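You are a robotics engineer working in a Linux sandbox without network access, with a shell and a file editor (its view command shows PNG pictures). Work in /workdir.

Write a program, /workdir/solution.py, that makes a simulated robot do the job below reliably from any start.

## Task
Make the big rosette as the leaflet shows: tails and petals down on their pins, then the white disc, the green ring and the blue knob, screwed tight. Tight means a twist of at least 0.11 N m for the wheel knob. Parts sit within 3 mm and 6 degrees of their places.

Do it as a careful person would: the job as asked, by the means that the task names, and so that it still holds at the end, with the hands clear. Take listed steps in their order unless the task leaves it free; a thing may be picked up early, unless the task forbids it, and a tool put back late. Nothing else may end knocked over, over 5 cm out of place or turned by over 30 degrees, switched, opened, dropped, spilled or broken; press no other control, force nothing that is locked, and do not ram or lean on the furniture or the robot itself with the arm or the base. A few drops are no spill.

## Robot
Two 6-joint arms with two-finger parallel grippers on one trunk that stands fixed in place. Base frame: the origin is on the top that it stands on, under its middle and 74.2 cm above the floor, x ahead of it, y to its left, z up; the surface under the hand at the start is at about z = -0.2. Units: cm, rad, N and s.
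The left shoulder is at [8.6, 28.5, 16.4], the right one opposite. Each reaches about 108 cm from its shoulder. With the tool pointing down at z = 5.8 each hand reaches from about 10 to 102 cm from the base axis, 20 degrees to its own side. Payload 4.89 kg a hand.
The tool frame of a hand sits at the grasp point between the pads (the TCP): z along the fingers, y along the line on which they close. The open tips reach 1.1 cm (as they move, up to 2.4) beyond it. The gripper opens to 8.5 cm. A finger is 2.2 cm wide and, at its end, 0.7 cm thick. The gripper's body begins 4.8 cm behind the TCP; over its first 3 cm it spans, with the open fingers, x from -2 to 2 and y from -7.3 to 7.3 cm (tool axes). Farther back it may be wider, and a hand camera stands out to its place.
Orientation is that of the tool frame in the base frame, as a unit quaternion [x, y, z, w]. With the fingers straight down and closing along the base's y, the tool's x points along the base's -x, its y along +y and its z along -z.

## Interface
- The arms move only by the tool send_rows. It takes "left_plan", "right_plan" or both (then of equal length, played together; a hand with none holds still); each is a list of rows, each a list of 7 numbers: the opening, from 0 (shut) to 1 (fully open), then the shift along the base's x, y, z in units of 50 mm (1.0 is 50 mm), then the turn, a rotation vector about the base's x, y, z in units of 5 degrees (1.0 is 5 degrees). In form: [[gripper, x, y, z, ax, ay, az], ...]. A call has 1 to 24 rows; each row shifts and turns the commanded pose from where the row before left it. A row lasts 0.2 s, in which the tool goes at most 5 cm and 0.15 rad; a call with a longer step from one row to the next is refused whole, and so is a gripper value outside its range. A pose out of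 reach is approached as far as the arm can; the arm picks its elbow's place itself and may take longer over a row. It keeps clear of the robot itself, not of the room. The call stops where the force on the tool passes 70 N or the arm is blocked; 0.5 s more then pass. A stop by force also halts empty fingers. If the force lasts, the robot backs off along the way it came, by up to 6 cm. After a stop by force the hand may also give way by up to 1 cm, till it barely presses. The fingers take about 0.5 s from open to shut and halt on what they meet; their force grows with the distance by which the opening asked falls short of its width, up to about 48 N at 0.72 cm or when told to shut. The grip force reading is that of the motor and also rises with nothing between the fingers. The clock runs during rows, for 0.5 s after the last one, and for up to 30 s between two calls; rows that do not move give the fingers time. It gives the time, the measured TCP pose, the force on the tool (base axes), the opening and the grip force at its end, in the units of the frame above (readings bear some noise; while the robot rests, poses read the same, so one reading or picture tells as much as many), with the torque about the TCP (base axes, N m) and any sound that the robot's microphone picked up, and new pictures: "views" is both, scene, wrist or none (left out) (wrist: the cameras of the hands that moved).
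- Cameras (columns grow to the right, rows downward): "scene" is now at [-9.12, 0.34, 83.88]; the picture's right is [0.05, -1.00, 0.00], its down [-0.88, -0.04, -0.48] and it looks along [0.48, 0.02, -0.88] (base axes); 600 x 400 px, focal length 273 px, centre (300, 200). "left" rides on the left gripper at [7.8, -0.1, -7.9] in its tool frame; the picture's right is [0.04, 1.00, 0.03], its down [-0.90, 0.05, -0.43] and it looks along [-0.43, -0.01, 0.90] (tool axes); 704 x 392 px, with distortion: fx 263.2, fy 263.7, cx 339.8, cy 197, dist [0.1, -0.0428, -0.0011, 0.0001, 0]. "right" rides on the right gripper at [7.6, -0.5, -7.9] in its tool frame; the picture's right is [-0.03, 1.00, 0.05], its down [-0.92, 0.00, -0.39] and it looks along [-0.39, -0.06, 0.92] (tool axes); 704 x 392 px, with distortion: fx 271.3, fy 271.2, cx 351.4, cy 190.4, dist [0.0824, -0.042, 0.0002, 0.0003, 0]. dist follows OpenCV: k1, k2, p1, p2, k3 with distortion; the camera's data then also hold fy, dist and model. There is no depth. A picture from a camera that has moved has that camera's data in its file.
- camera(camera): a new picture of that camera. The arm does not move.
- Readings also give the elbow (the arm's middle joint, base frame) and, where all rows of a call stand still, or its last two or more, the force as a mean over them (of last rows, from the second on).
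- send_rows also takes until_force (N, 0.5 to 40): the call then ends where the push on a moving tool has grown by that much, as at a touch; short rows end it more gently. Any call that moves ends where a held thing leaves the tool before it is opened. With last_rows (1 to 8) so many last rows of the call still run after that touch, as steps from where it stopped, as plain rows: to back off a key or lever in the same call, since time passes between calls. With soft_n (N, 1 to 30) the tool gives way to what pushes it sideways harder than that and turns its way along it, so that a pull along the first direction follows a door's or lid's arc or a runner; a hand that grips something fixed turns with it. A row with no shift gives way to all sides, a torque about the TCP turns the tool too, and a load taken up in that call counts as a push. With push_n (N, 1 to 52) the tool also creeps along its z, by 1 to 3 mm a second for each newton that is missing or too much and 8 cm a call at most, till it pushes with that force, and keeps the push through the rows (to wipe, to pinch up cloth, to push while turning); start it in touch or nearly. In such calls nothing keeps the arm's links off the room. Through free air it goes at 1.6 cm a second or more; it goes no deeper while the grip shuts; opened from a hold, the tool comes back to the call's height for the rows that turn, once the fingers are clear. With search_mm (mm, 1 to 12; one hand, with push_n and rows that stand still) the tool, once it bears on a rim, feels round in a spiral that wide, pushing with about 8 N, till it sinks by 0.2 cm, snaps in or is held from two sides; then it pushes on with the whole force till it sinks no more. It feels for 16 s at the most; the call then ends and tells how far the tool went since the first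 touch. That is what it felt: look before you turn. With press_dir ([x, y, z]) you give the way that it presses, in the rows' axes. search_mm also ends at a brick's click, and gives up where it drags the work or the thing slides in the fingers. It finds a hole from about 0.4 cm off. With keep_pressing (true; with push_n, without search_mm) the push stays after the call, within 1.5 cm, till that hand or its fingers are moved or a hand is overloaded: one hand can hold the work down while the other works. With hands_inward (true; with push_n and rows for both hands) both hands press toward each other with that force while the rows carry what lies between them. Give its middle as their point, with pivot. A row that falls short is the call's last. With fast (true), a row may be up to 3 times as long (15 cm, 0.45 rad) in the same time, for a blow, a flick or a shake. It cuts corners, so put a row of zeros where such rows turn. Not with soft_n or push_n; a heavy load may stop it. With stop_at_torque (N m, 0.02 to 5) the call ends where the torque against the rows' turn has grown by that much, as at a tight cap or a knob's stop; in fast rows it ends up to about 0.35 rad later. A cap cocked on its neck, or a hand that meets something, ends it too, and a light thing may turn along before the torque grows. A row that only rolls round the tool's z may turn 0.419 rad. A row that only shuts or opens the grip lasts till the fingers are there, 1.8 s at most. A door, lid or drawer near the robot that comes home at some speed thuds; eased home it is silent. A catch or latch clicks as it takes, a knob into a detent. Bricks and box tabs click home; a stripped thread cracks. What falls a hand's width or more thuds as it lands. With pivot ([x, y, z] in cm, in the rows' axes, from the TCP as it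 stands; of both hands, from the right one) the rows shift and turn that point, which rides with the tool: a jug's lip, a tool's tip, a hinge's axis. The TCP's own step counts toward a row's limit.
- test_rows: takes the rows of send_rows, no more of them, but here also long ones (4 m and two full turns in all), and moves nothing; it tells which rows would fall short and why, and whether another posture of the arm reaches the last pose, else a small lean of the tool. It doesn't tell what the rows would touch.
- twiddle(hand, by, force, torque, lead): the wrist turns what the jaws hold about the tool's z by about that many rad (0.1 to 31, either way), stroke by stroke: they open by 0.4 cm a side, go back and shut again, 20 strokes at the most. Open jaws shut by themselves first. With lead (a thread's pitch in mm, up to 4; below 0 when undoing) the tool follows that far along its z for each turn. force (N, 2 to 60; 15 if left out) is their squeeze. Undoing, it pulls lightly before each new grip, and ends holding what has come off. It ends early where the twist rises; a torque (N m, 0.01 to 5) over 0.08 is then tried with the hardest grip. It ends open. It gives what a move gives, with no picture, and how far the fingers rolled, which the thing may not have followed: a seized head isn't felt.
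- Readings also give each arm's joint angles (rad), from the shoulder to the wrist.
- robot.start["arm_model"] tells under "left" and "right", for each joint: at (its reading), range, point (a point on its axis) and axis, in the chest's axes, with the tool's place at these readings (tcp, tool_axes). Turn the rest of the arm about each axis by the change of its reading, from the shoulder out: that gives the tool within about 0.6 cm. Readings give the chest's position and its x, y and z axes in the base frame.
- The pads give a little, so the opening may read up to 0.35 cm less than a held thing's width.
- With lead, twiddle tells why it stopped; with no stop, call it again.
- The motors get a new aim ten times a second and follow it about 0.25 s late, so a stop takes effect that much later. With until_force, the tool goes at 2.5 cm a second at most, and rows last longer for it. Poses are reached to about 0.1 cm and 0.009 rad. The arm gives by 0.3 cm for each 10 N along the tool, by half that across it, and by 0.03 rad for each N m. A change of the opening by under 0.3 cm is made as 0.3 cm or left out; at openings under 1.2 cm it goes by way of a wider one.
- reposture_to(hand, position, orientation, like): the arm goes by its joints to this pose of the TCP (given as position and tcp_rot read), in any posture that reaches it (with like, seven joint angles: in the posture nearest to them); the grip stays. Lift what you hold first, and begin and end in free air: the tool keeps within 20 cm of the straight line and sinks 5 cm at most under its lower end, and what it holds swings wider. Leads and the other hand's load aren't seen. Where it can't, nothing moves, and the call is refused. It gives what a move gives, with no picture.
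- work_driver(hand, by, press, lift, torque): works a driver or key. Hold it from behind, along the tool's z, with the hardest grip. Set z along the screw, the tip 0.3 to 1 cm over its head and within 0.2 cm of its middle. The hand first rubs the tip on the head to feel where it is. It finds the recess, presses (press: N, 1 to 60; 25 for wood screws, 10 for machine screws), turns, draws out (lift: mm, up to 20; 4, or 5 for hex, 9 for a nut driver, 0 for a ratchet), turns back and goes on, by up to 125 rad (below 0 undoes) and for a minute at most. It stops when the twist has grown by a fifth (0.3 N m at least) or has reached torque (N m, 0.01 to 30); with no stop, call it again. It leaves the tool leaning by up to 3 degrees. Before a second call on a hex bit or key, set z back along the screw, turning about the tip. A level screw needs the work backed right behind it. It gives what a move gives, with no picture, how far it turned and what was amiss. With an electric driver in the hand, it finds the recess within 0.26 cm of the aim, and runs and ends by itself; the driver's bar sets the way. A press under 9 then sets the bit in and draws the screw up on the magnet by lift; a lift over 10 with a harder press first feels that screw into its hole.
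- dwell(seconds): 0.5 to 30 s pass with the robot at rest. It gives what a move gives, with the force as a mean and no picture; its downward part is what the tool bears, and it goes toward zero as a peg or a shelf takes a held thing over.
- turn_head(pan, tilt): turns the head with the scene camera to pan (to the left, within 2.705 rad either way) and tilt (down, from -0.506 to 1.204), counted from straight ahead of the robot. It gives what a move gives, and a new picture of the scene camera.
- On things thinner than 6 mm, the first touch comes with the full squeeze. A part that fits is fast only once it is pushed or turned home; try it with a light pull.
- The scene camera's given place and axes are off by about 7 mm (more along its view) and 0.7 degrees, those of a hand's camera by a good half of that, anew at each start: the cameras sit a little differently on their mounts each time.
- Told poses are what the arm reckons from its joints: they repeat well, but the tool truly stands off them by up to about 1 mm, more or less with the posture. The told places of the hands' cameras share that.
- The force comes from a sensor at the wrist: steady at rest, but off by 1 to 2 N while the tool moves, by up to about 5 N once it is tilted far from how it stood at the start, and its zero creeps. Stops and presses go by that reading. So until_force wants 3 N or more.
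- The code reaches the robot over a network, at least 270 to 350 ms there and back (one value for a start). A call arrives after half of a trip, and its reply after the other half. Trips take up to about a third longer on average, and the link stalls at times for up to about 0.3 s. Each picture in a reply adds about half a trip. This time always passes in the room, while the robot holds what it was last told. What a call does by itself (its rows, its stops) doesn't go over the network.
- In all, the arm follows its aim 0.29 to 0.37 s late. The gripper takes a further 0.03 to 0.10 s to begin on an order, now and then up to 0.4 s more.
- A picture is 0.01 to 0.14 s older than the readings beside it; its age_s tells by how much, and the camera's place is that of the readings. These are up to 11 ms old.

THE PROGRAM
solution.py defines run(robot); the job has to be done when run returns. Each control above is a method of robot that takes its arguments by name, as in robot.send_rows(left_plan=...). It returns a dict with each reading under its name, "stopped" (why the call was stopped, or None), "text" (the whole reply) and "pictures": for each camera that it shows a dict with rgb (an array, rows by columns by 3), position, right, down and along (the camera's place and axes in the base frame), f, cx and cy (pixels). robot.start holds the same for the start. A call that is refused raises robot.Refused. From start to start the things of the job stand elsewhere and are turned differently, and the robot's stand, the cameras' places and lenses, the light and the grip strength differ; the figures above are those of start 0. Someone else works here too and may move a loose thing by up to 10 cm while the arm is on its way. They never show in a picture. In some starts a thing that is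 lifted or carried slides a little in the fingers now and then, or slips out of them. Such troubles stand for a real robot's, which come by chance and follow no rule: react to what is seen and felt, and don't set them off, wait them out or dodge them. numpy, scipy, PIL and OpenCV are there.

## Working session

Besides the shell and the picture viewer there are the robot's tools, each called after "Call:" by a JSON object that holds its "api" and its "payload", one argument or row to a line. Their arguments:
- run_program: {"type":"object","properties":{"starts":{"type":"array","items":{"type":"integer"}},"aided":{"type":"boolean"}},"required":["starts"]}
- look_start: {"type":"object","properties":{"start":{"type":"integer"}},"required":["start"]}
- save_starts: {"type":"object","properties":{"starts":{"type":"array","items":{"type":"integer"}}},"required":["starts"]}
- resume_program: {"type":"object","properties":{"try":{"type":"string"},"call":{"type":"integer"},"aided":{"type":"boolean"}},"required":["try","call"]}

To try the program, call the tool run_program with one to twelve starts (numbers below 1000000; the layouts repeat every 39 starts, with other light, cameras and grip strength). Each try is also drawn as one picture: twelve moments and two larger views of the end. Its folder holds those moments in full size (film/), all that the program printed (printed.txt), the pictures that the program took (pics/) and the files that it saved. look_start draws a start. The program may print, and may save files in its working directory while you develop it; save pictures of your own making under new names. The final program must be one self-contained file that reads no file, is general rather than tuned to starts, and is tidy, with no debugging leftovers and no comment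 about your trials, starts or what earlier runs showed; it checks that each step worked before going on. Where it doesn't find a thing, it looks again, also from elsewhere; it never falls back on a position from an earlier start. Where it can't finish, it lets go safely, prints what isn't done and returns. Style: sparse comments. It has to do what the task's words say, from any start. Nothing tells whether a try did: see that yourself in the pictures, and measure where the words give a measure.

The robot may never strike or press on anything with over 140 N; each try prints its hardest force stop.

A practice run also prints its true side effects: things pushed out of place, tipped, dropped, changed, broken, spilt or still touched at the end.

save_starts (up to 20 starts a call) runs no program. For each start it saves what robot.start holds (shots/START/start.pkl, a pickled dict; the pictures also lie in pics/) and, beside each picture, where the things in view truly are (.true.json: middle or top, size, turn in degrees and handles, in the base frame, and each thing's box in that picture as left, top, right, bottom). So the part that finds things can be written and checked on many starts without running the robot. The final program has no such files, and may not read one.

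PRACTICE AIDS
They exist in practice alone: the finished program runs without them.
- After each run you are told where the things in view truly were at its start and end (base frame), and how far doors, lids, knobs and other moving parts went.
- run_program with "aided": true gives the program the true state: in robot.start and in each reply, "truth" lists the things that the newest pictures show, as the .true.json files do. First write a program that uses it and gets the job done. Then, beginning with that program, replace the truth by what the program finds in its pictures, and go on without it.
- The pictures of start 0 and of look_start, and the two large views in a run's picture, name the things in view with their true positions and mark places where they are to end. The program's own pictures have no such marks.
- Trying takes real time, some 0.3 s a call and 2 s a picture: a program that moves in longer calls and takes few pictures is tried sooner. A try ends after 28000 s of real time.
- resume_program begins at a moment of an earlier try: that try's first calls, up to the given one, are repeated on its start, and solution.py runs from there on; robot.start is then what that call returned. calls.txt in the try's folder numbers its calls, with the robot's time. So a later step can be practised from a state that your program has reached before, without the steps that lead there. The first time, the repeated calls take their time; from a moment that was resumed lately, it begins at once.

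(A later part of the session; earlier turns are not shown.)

Call:
{"api": "run_program", "payload": {
  "starts": [40,41,42,43,44,45,46,47],
  "aided": true
}}

```text
start 40: the program ran to its end; ended at 1161 s after 459 calls; force stops 0; side effects: none; picture: runs/035_start40/film.png
truly, at the start (base frame, cm): rosette backing middle [27.7, 2.9, 1.6], turned -57.0 degrees; rosette petal middle [29.2, -25.0, 0.9], turned -94.0 degrees; rosette petal middle [28.4, -35.3, 0.9], turned -94.0 degrees; rosette petal middle [37.5, -25.7, 0.9], turned -94.0 degrees; rosette petal middle [36.7, -35.9, 0.9], turned -94.0 degrees; rosette petal middle [45.7, -26.3, 0.9], turned -94.0 degrees; rosette petal middle [44.1, -37.1, 0.9], turned -78.0 degrees; rosette tail middle [31.6, 41.1, 1.0], turned 175.0 degrees; rosette tail middle [29.3, 35.7, 1.0], turned -9.0 degrees; rosette tail middle [30.5, 29.3, 1.0], turned 175.0 degrees; rosette disc middle [45.2, 34.2, 0.6], turned 44.0 degrees; rosette ring middle [44.2, 23.5, 0.3], turned 102.0 degrees; wheel knob middle [28.3, 22.2, 0.5], turned -13.0 degrees; big rosette leaflet middle [62.7, 1.9, 12.5], turned -91.0 degrees; rosette parts tray middle [37.2, 30.5, 0.1], turned -95.0 degrees; petal tray middle [37.1, -30.8, 0.1], turned -94.0 degrees
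truly, at the end (base frame, cm): rosette backing middle [28.0, 3.2, 1.6], turned -60.0 degrees; rosette petal middle [31.1, 9.9, 1.2], turned 88.0 degrees; rosette petal middle [31.1, -0.1, 1.2], turned -87.0 degrees; rosette petal middle [35.3, 2.3, 1.2], turned -31.0 degrees; rosette petal middle [26.6, 2.5, 1.2], turned -151.0 degrees; rosette petal middle [26.7, 7.6, 1.2], turned 149.0 degrees; rosette petal middle [35.4, 7.3, 1.2], turned 27.0 degrees; rosette tail middle [19.5, 2.8, 0.4], turned -165.0 degrees; rosette tail middle [20.9, -0.8, 0.4], turned -151.0 degrees; rosette tail middle [23.2, -3.8, 0.4], turned -137.0 degrees; rosette disc middle [31.0, 4.9, 2.3], turned -75.0 degrees; rosette ring middle [31.0, 5.0, 2.6], turned 26.0 degrees; wheel knob middle [31.0, 4.9, 3.8], turned 133.0 degrees; petal tray middle [37.1, -30.8, 0.1], turned -94.0 degrees; rosette parts tray middle [37.2, 30.5, 0.1], turned -95.0 degrees; big rosette leaflet middle [62.7, 1.9, 12.5], turned -91.0 degrees
calls 459 cpu 23

start 41: the program ran to its end; ended at 1067 s after 445 calls; force stops 0; side effects: none; picture: runs/035_start41/film.png
truly, at the start (base frame, cm): rosette backing middle [47.7, 7.9, 1.8], turned -177.0 degrees; rosette petal middle [29.8, -15.5, 0.9], turned -98.0 degrees; rosette petal middle [28.2, -27.0, 0.9], turned -98.0 degrees; rosette petal middle [37.7, -16.5, 0.9], turned -98.0 degrees; rosette petal middle [35.5, -29.0, 0.9], turned -156.0 degrees; rosette petal middle [45.4, -18.4, 0.9], turned 77.0 degrees; rosette petal middle [44.4, -30.8, 0.9], turned 97.0 degrees; rosette tail middle [39.4, 41.3, 0.9], turned -5.0 degrees; rosette tail middle [42.0, 47.3, 0.9], turned 158.0 degrees; rosette tail middle [38.2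, 36.3, 0.9], turned 173.0 degrees; rosette disc middle [52.5, 40.5, 0.6], turned -108.0 degrees; rosette ring middle [52.0, 29.6, 0.3], turned 46.0 degrees; wheel knob middle [34.5, 30.7, 0.5], turned 133.0 degrees; rosette parts tray middle [44.5, 37.2, 0.1], turned -97.0 degrees; petal tray middle [36.9, -22.3, 0.1], turned -98.0 degrees; big rosette leaflet middle [66.0, 7.3, 12.6], turned -97.0 degrees
truly, at the end (base frame, cm): rosette backing middle [39.7, 8.3, 1.8], turned 173.0 degrees; rosette petal middle [35.2, 7.9, 1.3], turned 141.0 degrees; rosette petal middle [40.0, 9.9, 1.3], turned 83.0 degrees; rosette petal middle [34.5, 2.8, 1.3], turned -158.0 degrees; rosette petal middle [38.7, -0.4, 1.3], turned -94.0 degrees; rosette petal middle [44.0, 6.7, 1.3], turned 22.0 degrees; rosette petal middle [43.3, 1.6, 1.3], turned -37.0 degrees; rosette tail middle [44.5, 15.6, 0.5], turned 70.0 degrees; rosette tail middle [40.8, 16.6, 0.5], turned 82.0 degrees; rosette tail middle [36.8, 16.6, 0.5], turned 97.0 degrees; rosette disc middle [39.2, 4.8, 2.5], turned 151.0 degrees; rosette ring middle [39.1, 4.8, 2.8], turned -52.0 degrees; wheel knob middle [39.3, 4.7, 4.0], turned -4.0 degrees; petal tray middle [36.9, -22.3, 0.1], turned -98.0 degrees; big rosette leaflet middle [66.0, 7.3, 12.6], turned -97.0 degrees; white t-shirt middle [37.3, -45.7, 2.5], its own corners (two of the hem, then the upper outer ends) [[29.4, -45.2, -0.5], [36.7, -45.3, -0.5], [41.0, -56.0, -0.5], [32.8, -37.4, -0.5]], the middle of its top edge [45.4, -49.0, -0.1], 20% lying open
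@ 20 the views of the backing do not agree
calls 445 cpu 25

start 42: the program ran to its end; ended at 1199 s after 493 calls; force stops 0; side effects: none; picture: runs/035_start42/film.png
truly, at the start (base frame, cm): rosette backing middle [30.5, 10.7, 1.5], turned -84.0 degrees; rosette petal middle [29.7, -15.8, 0.7], turned -94.0 degrees; rosette petal middle [30.9, -26.7, 0.7], turned -84.0 degrees; rosette petal middle [38.4, -15.8, 0.7], turned -72.0 degrees; rosette petal middle [38.7, -25.9, 0.7], turned -84.0 degrees; rosette petal middle [45.5, -14.7, 0.7], turned -84.0 degrees; rosette petal middle [46.5, -25.0, 0.7], turned -84.0 degrees; rosette tail middle [27.8, 39.0, 0.7], turned 10.0 degrees; rosette tail middle [26.6, 33.2, 0.7], turned -177.0 degrees; rosette disc middle [39.4, 39.5, 0.4], turned -96.0 degrees; rosette ring middle [40.6, 26.9, 0.1], turned 68.0 degrees; wheel knob middle [13.9, 23.2, -0.2], turned -114.0 degrees; big rosette leaflet middle [61.2, 9.5, 12.4], turned -84.0 degrees; petal tray middle [38.2, -20.7, -0.1], turned -84.0 degrees; rosette parts tray middle [32.9, 35.3, -0.1], turned -87.0 degrees
truly, at the end (base frame, cm): rosette backing middle [30.8, 11.0, 1.5], turned -87.0 degrees; rosette petal middle [32.0, 6.8, 1.0], turned -113.0 degrees; rosette petal middle [36.8, 7.0, 1.0], turned -58.0 degrees; rosette petal middle [39.1, 11.4, 1.0], turned 3.0 degrees; rosette petal middle [36.5, 15.6, 1.0], turned 62.0 degrees; rosette petal middle [31.5, 15.4, 1.0], turned 122.0 degrees; rosette petal middle [29.3, 11.0, 1.0], turned -178.0 degrees; rosette tail middle [23.2, 14.4, 0.3], turned 169.0 degrees; rosette tail middle [22.8, 10.7, 0.3], turned -179.0 degrees; rosette tail middle [23.5,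 7.0, 0.3], turned -164.0 degrees; rosette disc middle [34.1, 11.3, 2.1], turned 164.0 degrees; rosette ring middle [34.0, 11.2, 2.4], turned 60.0 degrees; wheel knob middle [34.2, 11.2, 3.5], turned -6.0 degrees; petal tray middle [38.2, -20.7, -0.1], turned -84.0 degrees; big rosette leaflet middle [61.2, 9.5, 12.4], turned -84.0 degrees; rosette parts tray middle [32.9, 35.3, -0.1], turned -87.0 degrees
@ 281 the knob has to be laid aside first
calls 493 cpu 24

start 43: the program ran to its end; ended at 1230 s after 478 calls; force stops 0; side effects: none; picture: runs/035_start43/film.png
truly, at the start (base frame, cm): rosette backing middle [41.3, 7.7, 2.0], turned -12.0 degrees; rosette petal middle [29.3, -19.6, 1.2], turned 66.0 degrees; rosette petal middle [29.3, -28.0, 1.2], turned 120.0 degrees; rosette petal middle [37.4, -19.4, 1.2], turned -95.0 degrees; rosette petal middle [38.6, -27.7, 1.2], turned -83.0 degrees; rosette petal middle [46.0, -16.2, 1.2], turned -83.0 degrees; rosette petal middle [47.3, -26.6, 1.2], turned -83.0 degrees; rosette tail middle [28.8, 48.1, 1.1], turned 175.0 degrees; rosette tail middle [28.2, 42.3, 1.1], turned 175.0 degrees; rosette tail middle [26.4, 36.8, 1.1], turned 157.0 degrees; rosette disc middle [40.5, 43.3, 0.8], turned 122.0 degrees; rosette ring middle [41.7, 27.7, 0.5], turned 123.0 degrees; wheel knob middle [25.1, 30.5, 0.7], turned -82.0 degrees; big rosette leaflet middle [62.4, 9.8, 12.8], turned -88.0 degrees; petal tray middle [37.9, -22.5, 0.3], turned -83.0 degrees; rosette parts tray middle [34.3, 37.7, 0.3], turned -95.0 degrees
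truly, at the end (base frame, cm): rosette backing middle [40.9, 8.0, 2.0], turned -15.0 degrees; rosette petal middle [46.9, 12.8, 1.5], turned 14.0 degrees; rosette petal middle [45.5, 7.7, 1.5], turned -47.0 degrees; rosette petal middle [43.2, 16.6, 1.5], turned 78.0 degrees; rosette petal middle [38.2, 15.3, 1.5], turned 135.0 degrees; rosette petal middle [40.4, 6.4, 1.5], turned -107.0 degrees; rosette petal middle [36.7, 10.3, 1.5], turned -168.0 degrees; rosette tail middle [35.0, 1.3, 0.7], turned -119.0 degrees; rosette tail middle [38.6, -0.2, 0.7], turned -106.0 degrees; rosette tail middle [42.6, -0.8, 0.7], turned -91.0 degrees; rosette disc middle [41.9, 11.5, 2.7], turned -1.0 degrees; rosette ring middle [41.9, 11.5, 3.0], turned 19.0 degrees; wheel knob middle [41.9, 11.5, 4.2], turned -60.0 degrees; big rosette leaflet middle [62.4, 9.8, 12.8], turned -88.0 degrees; rosette parts tray middle [34.3, 37.7, 0.3], turned -95.0 degrees; petal tray middle [37.9, -22.5, 0.3], turned -83.0 degrees
@ 251 the ring has been moved
@ 288 the knob has to be laid aside first
@ 314 the rosette cannot be held still
@ 315 the rosette cannot be held still
calls 478 cpu 26

start 44: the program ran to its end; ended at 1131 s after 469 calls; force stops 0; side effects: none; picture: runs/035_start44/film.png
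truly, at the start (base frame, cm): rosette backing middle [34.8, 8.0, 2.1], turned -79.0 degrees; rosette petal middle [27.8, -14.6, 1.4], turned 81.0 degrees; rosette petal middle [26.7, -24.8, 1.4], turned -95.0 degrees; rosette petal middle [36.4, -15.5, 1.4], turned -128.0 degrees; rosette petal middle [35.3, -24.1, 1.4], turned 93.0 degrees; rosette petal middle [43.1, -15.7, 1.4], turned 76.0 degrees; rosette petal middle [42.7, -26.1, 1.4], turned -95.0 degrees; rosette tail middle [31.9, 45.2, 1.2], turned 143.0 degrees; rosette tail middle [33.3, 39.0, 1.2], turned 138.0 degrees; rosette tail middle [36.1, 49.3, 1.2], turned 138.0 degrees; rosette disc middle [47.5, 43.2, 1.0], turned -125.0 degrees; rosette ring middle [44.5, 30.3, 0.7], turned 143.0 degrees; wheel knob middle [28.0, 32.9, 0.9], turned 134.0 degrees; big rosette leaflet middle [62.3, 9.0, 13.0], turned -95.0 degrees; rosette parts tray middle [38.1, 39.1, 0.4], turned -107.0 degrees; petal tray middle [35.2, -19.8, 0.5], turned -95.0 degrees
truly, at the end (base frame, cm): rosette backing middle [35.1, 8.5, 2.1], turned -85.0 degrees; rosette petal middle [33.6, 8.4, 1.7], turned -176.0 degrees; rosette petal middle [35.7, 13.0, 1.7], turned 125.0 degrees; rosette petal middle [40.8, 13.3, 1.7], turned 65.0 degrees; rosette petal middle [36.6, 4.1, 1.7], turned -111.0 degrees; rosette petal middle [43.7, 9.2, 1.7], turned 4.0 degrees; rosette petal middle [41.6, 4.5, 1.7], turned -55.0 degrees; rosette tail middle [27.1, 11.7, 0.9], turned 170.0 degrees; rosette tail middle [26.9, 7.8, 0.9], turned -177.0 degrees; rosette tail middle [27.8, 4.0, 0.9], turned -162.0 degrees; rosette disc middle [38.6, 8.8, 2.8], turned 118.0 degrees; rosette ring middle [38.6, 8.8, 3.1], turned 50.0 degrees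; wheel knob middle [38.6, 8.8, 4.3], turned 164.0 degrees; petal tray middle [35.2, -19.8, 0.5], turned -95.0 degrees; big rosette leaflet middle [62.3, 9.0, 13.0], turned -95.0 degrees; rosette parts tray middle [38.1, 39.1, 0.4], turned -107.0 degrees
@ 276 the knob has to be laid aside first
calls 469 cpu 25

start 45: the program ran to its end; ended at 1157 s after 466 calls; force stops 0; side effects: none; picture: runs/035_start45/film.png
truly, at the start (base frame, cm): rosette backing middle [30.2, 17.6, 1.8], turned 110.0 degrees; rosette petal middle [28.3, -13.6, 0.9], turned -58.0 degrees; rosette petal middle [26.7, -23.4, 0.9], turned 175.0 degrees; rosette petal middle [35.4, -11.1, 0.9], turned 90.0 degrees; rosette petal middle [34.9, -23.2, 0.9], turned -93.0 degrees; rosette petal middle [43.2, -12.6, 0.9], turned -93.0 degrees; rosette petal middle [42.6, -23.7, 0.9], turned -93.0 degrees; rosette tail middle [31.8, 45.2, 0.9], turned -178.0 degrees; rosette tail middle [31.9, 39.6, 0.9], turned -178.0 degrees; rosette disc middle [46.0, 46.8, 0.6], turned 97.0 degrees; rosette ring middle [44.2, 32.3, 0.3], turned 29.0 degrees; big rosette leaflet middle [62.1, 13.3, 12.6], turned -96.0 degrees; rosette parts tray middle [38.2, 41.5, 0.1], turned -88.0 degrees; petal tray middle [35.2, -17.7, 0.1], turned -93.0 degrees
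truly, at the end (base frame, cm): rosette backing middle [30.5, 15.5, 1.8], turned 106.0 degrees; rosette petal middle [23.3, 18.3, 1.4], turned 134.0 degrees; rosette petal middle [25.8, 9.6, 1.4], turned -101.0 degrees; rosette petal middle [28.4, 19.6, 1.4], turned 75.0 degrees; rosette petal middle [30.7, 10.9, 1.4], turned -44.0 degrees; rosette petal middle [22.0, 13.2, 1.4], turned -164.0 degrees; rosette petal middle [32.0, 15.9, 1.4], turned 14.0 degrees; rosette tail middle [39.1, 13.9, 0.5], turned 1.0 degrees; rosette tail middle [38.5, 17.8, 0.5], turned 15.0 degrees; rosette tail middle [37.0, 21.4, 0.5], turned 29.0 degrees; rosette disc middle [27.0, 14.6, 2.5], turned -29.0 degrees; rosette ring middle [27.1, 14.6, 2.8], turned -155.0 degrees; wheel knob middle [27.0, 14.6, 4.0], turned 38.0 degrees; petal tray middle [35.3, -17.7, 0.1], turned -93.0 degrees; rosette parts tray middle [38.2, 41.5, 0.1], turned -88.0 degrees; big rosette leaflet middle [62.1, 13.3, 12.6], turned -96.0 degrees
@ 274 the knob has to be laid aside first
calls 466 cpu 24

start 46: the program ran to its end; ended at 1256 s after 483 calls; force stops 0; side effects: none; picture: runs/035_start46/film.png
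truly, at the start (base frame, cm): rosette backing middle [32.2, 7.6, 1.6], turned -33.0 degrees; rosette petal middle [30.1, -12.9, 0.8], turned -93.0 degrees; rosette petal middle [30.7, -22.3, 0.8], turned 127.0 degrees; rosette petal middle [38.6, -13.3, 0.8], turned -93.0 degrees; rosette petal middle [38.1, -24.1, 0.8], turned -93.0 degrees; rosette petal middle [47.1, -12.5, 0.8], turned 8.0 degrees; rosette petal middle [46.5, -24.5, 0.8], turned -93.0 degrees; rosette tail middle [31.7, 48.4, 0.8], turned 169.0 degrees; rosette tail middle [30.7, 42.4, 0.8], turned -179.0 degrees; rosette tail middle [30.7, 36.1, 0.8], turned -179.0 degrees; rosette disc middle [43.4, 45.6, 0.4], turned 6.0 degrees; rosette ring middle [46.3, 28.9, 0.1], turned -112.0 degrees; wheel knob middle [26.8, 26.7, 0.3], turned -162.0 degrees; big rosette leaflet middle [65.2, 9.9, 12.4], turned -93.0 degrees; petal tray middle [38.3, -18.7, -0.1], turned -93.0 degrees; rosette parts tray middle [37.7, 38.2, -0.1], turned -89.0 degrees
truly, at the end (base frame, cm): rosette backing middle [32.2, 10.5, 1.6], turned -36.0 degrees; rosette petal middle [29.1, 14.0, 1.1], turned 173.0 degrees; rosette petal middle [39.5, 12.8, 1.1], turned -7.0 degrees; rosette petal middle [36.5, 8.7, 1.1], turned -63.0 degrees; rosette petal middle [31.2, 9.2, 1.1], turned -126.0 degrees; rosette petal middle [37.4, 17.6, 1.1], turned 54.0 degrees; rosette petal middle [32.3, 18.2, 1.1], turned 113.0 degrees; rosette tail middle [24.3, 6.4, 0.3], turned -140.0 degrees; rosette tail middle [27.2, 3.7, 0.3], turned -126.0 degrees; rosette tail middle [30.7, 1.7, 0.3], turned -112.0 degrees; rosette disc middle [34.2, 13.4, 2.3], turned -120.0 degrees; rosette ring middle [34.3, 13.4, 2.6], turned -147.0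 degrees; wheel knob middle [34.3, 13.4, 3.8], turned 31.0 degrees; petal tray middle [38.3, -18.7, -0.1], turned -93.0 degrees; big rosette leaflet middle [65.2, 9.9, 12.4], turned -93.0 degrees; rosette parts tray middle [37.8, 38.2, -0.1], turned -89.0 degrees
@ 285 the knob has to be laid aside first
calls 483 cpu 30

start 47: the program ran to its end; ended at 1230 s after 507 calls; force stops 0; side effects: none; picture: runs/035_start47/film.png
truly, at the start (base frame, cm): rosette backing middle [34.7, 4.3, 1.4], turned 81.0 degrees; rosette petal middle [23.0, -23.0, 0.6], turned -123.0 degrees; rosette petal middle [23.1, -34.5, 0.6], turned -117.0 degrees; rosette petal middle [32.2, -21.7, 0.6], turned -93.0 degrees; rosette petal middle [32.6, -33.2, 0.6], turned 73.0 degrees; rosette petal middle [42.1, -20.9, 0.6], turned 152.0 degrees; rosette petal middle [40.7, -36.0, 0.6], turned 8.0 degrees; rosette tail middle [34.7, 37.4, 0.7], turned -178.0 degrees; rosette tail middle [35.0, 31.5, 0.7], turned -8.0 degrees; rosette tail middle [32.1, 26.0, 0.7], turned -19.0 degrees; rosette disc middle [46.9, 31.5, 0.4], turned 126.0 degrees; rosette ring middle [44.8, 17.6, 0.1], turned -69.0 degrees; wheel knob middle [18.0, 22.1, -0.2], turned 94.0 degrees; big rosette leaflet middle [61.4, 2.5, 12.4], turned -94.0 degrees; petal tray middle [32.0, -27.4, -0.2], turned -93.0 degrees; rosette parts tray middle [37.7, 27.4, -0.1], turned -100.0 degrees
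truly, at the end (base frame, cm): rosette backing middle [35.1, 4.3, 1.4], turned 77.0 degrees; rosette petal middle [33.3, 0.4, 1.0], turned -69.0 degrees; rosette petal middle [26.8, 6.2, 1.0], turned 166.0 degrees; rosette petal middle [30.3, 9.8, 1.0], turned 105.0 degrees; rosette petal middle [35.1, 8.6, 1.0], turned 45.0 degrees; rosette petal middle [36.6, 3.9, 1.0], turned -13.0 degrees; rosette petal middle [28.3, 1.5, 1.0], turned -135.0 degrees; rosette tail middle [41.6, -1.1, 0.2], turned -27.0 degrees; rosette tail middle [42.9, 2.4, 0.2], turned -14.0 degrees; rosette tail middle [43.2, 6.3, 0.2], turned 2.0 degrees; rosette disc middle [31.7, 5.0, 2.1], turned 30.0 degrees; rosette ring middle [31.7, 5.0, 2.4], turned 155.0 degrees; wheel knob middle [31.7, 5.1, 3.6], turned 36.0 degrees; petal tray middle [32.0, -27.4, -0.2], turned -93.0 degrees; big rosette leaflet middle [61.4, 2.5, 12.4], turned -94.0 degrees; rosette parts tray middle [37.7, 27.4, -0.1], turned -100.0 degrees
@ 177 the petal has to be laid aside first
@ 299 the knob has to be laid aside first
calls 507 cpu 24
```

```bash
cd /workdir; cat dev/build.sh; wc -l dev/p*.py; ls runs | tail -5
```

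```text
#!/bin/bash
cd /workdir/dev
cat p1_vision.py p2_arm.py p3_job.py > lib.py
if [ "$1" = dev ]; then cat lib.py $2 p9_trace.py > ../solution.py; else cp lib.py ../solution.py; fi
python3 -m py_compile ../solution.py && wc -l ../solution.py; rm -rf ../__pycache__
  472 dev/p1_vision.py
  170 dev/p2_arm.py
  632 dev/p3_job.py
   17 dev/p4_collect.py
   27 dev/p4_drop.py
    9 dev/p4_undo.py
   88 dev/p9_trace.py
 1415 total
035_start43
035_start44
035_start45
035_start46
035_start47
```

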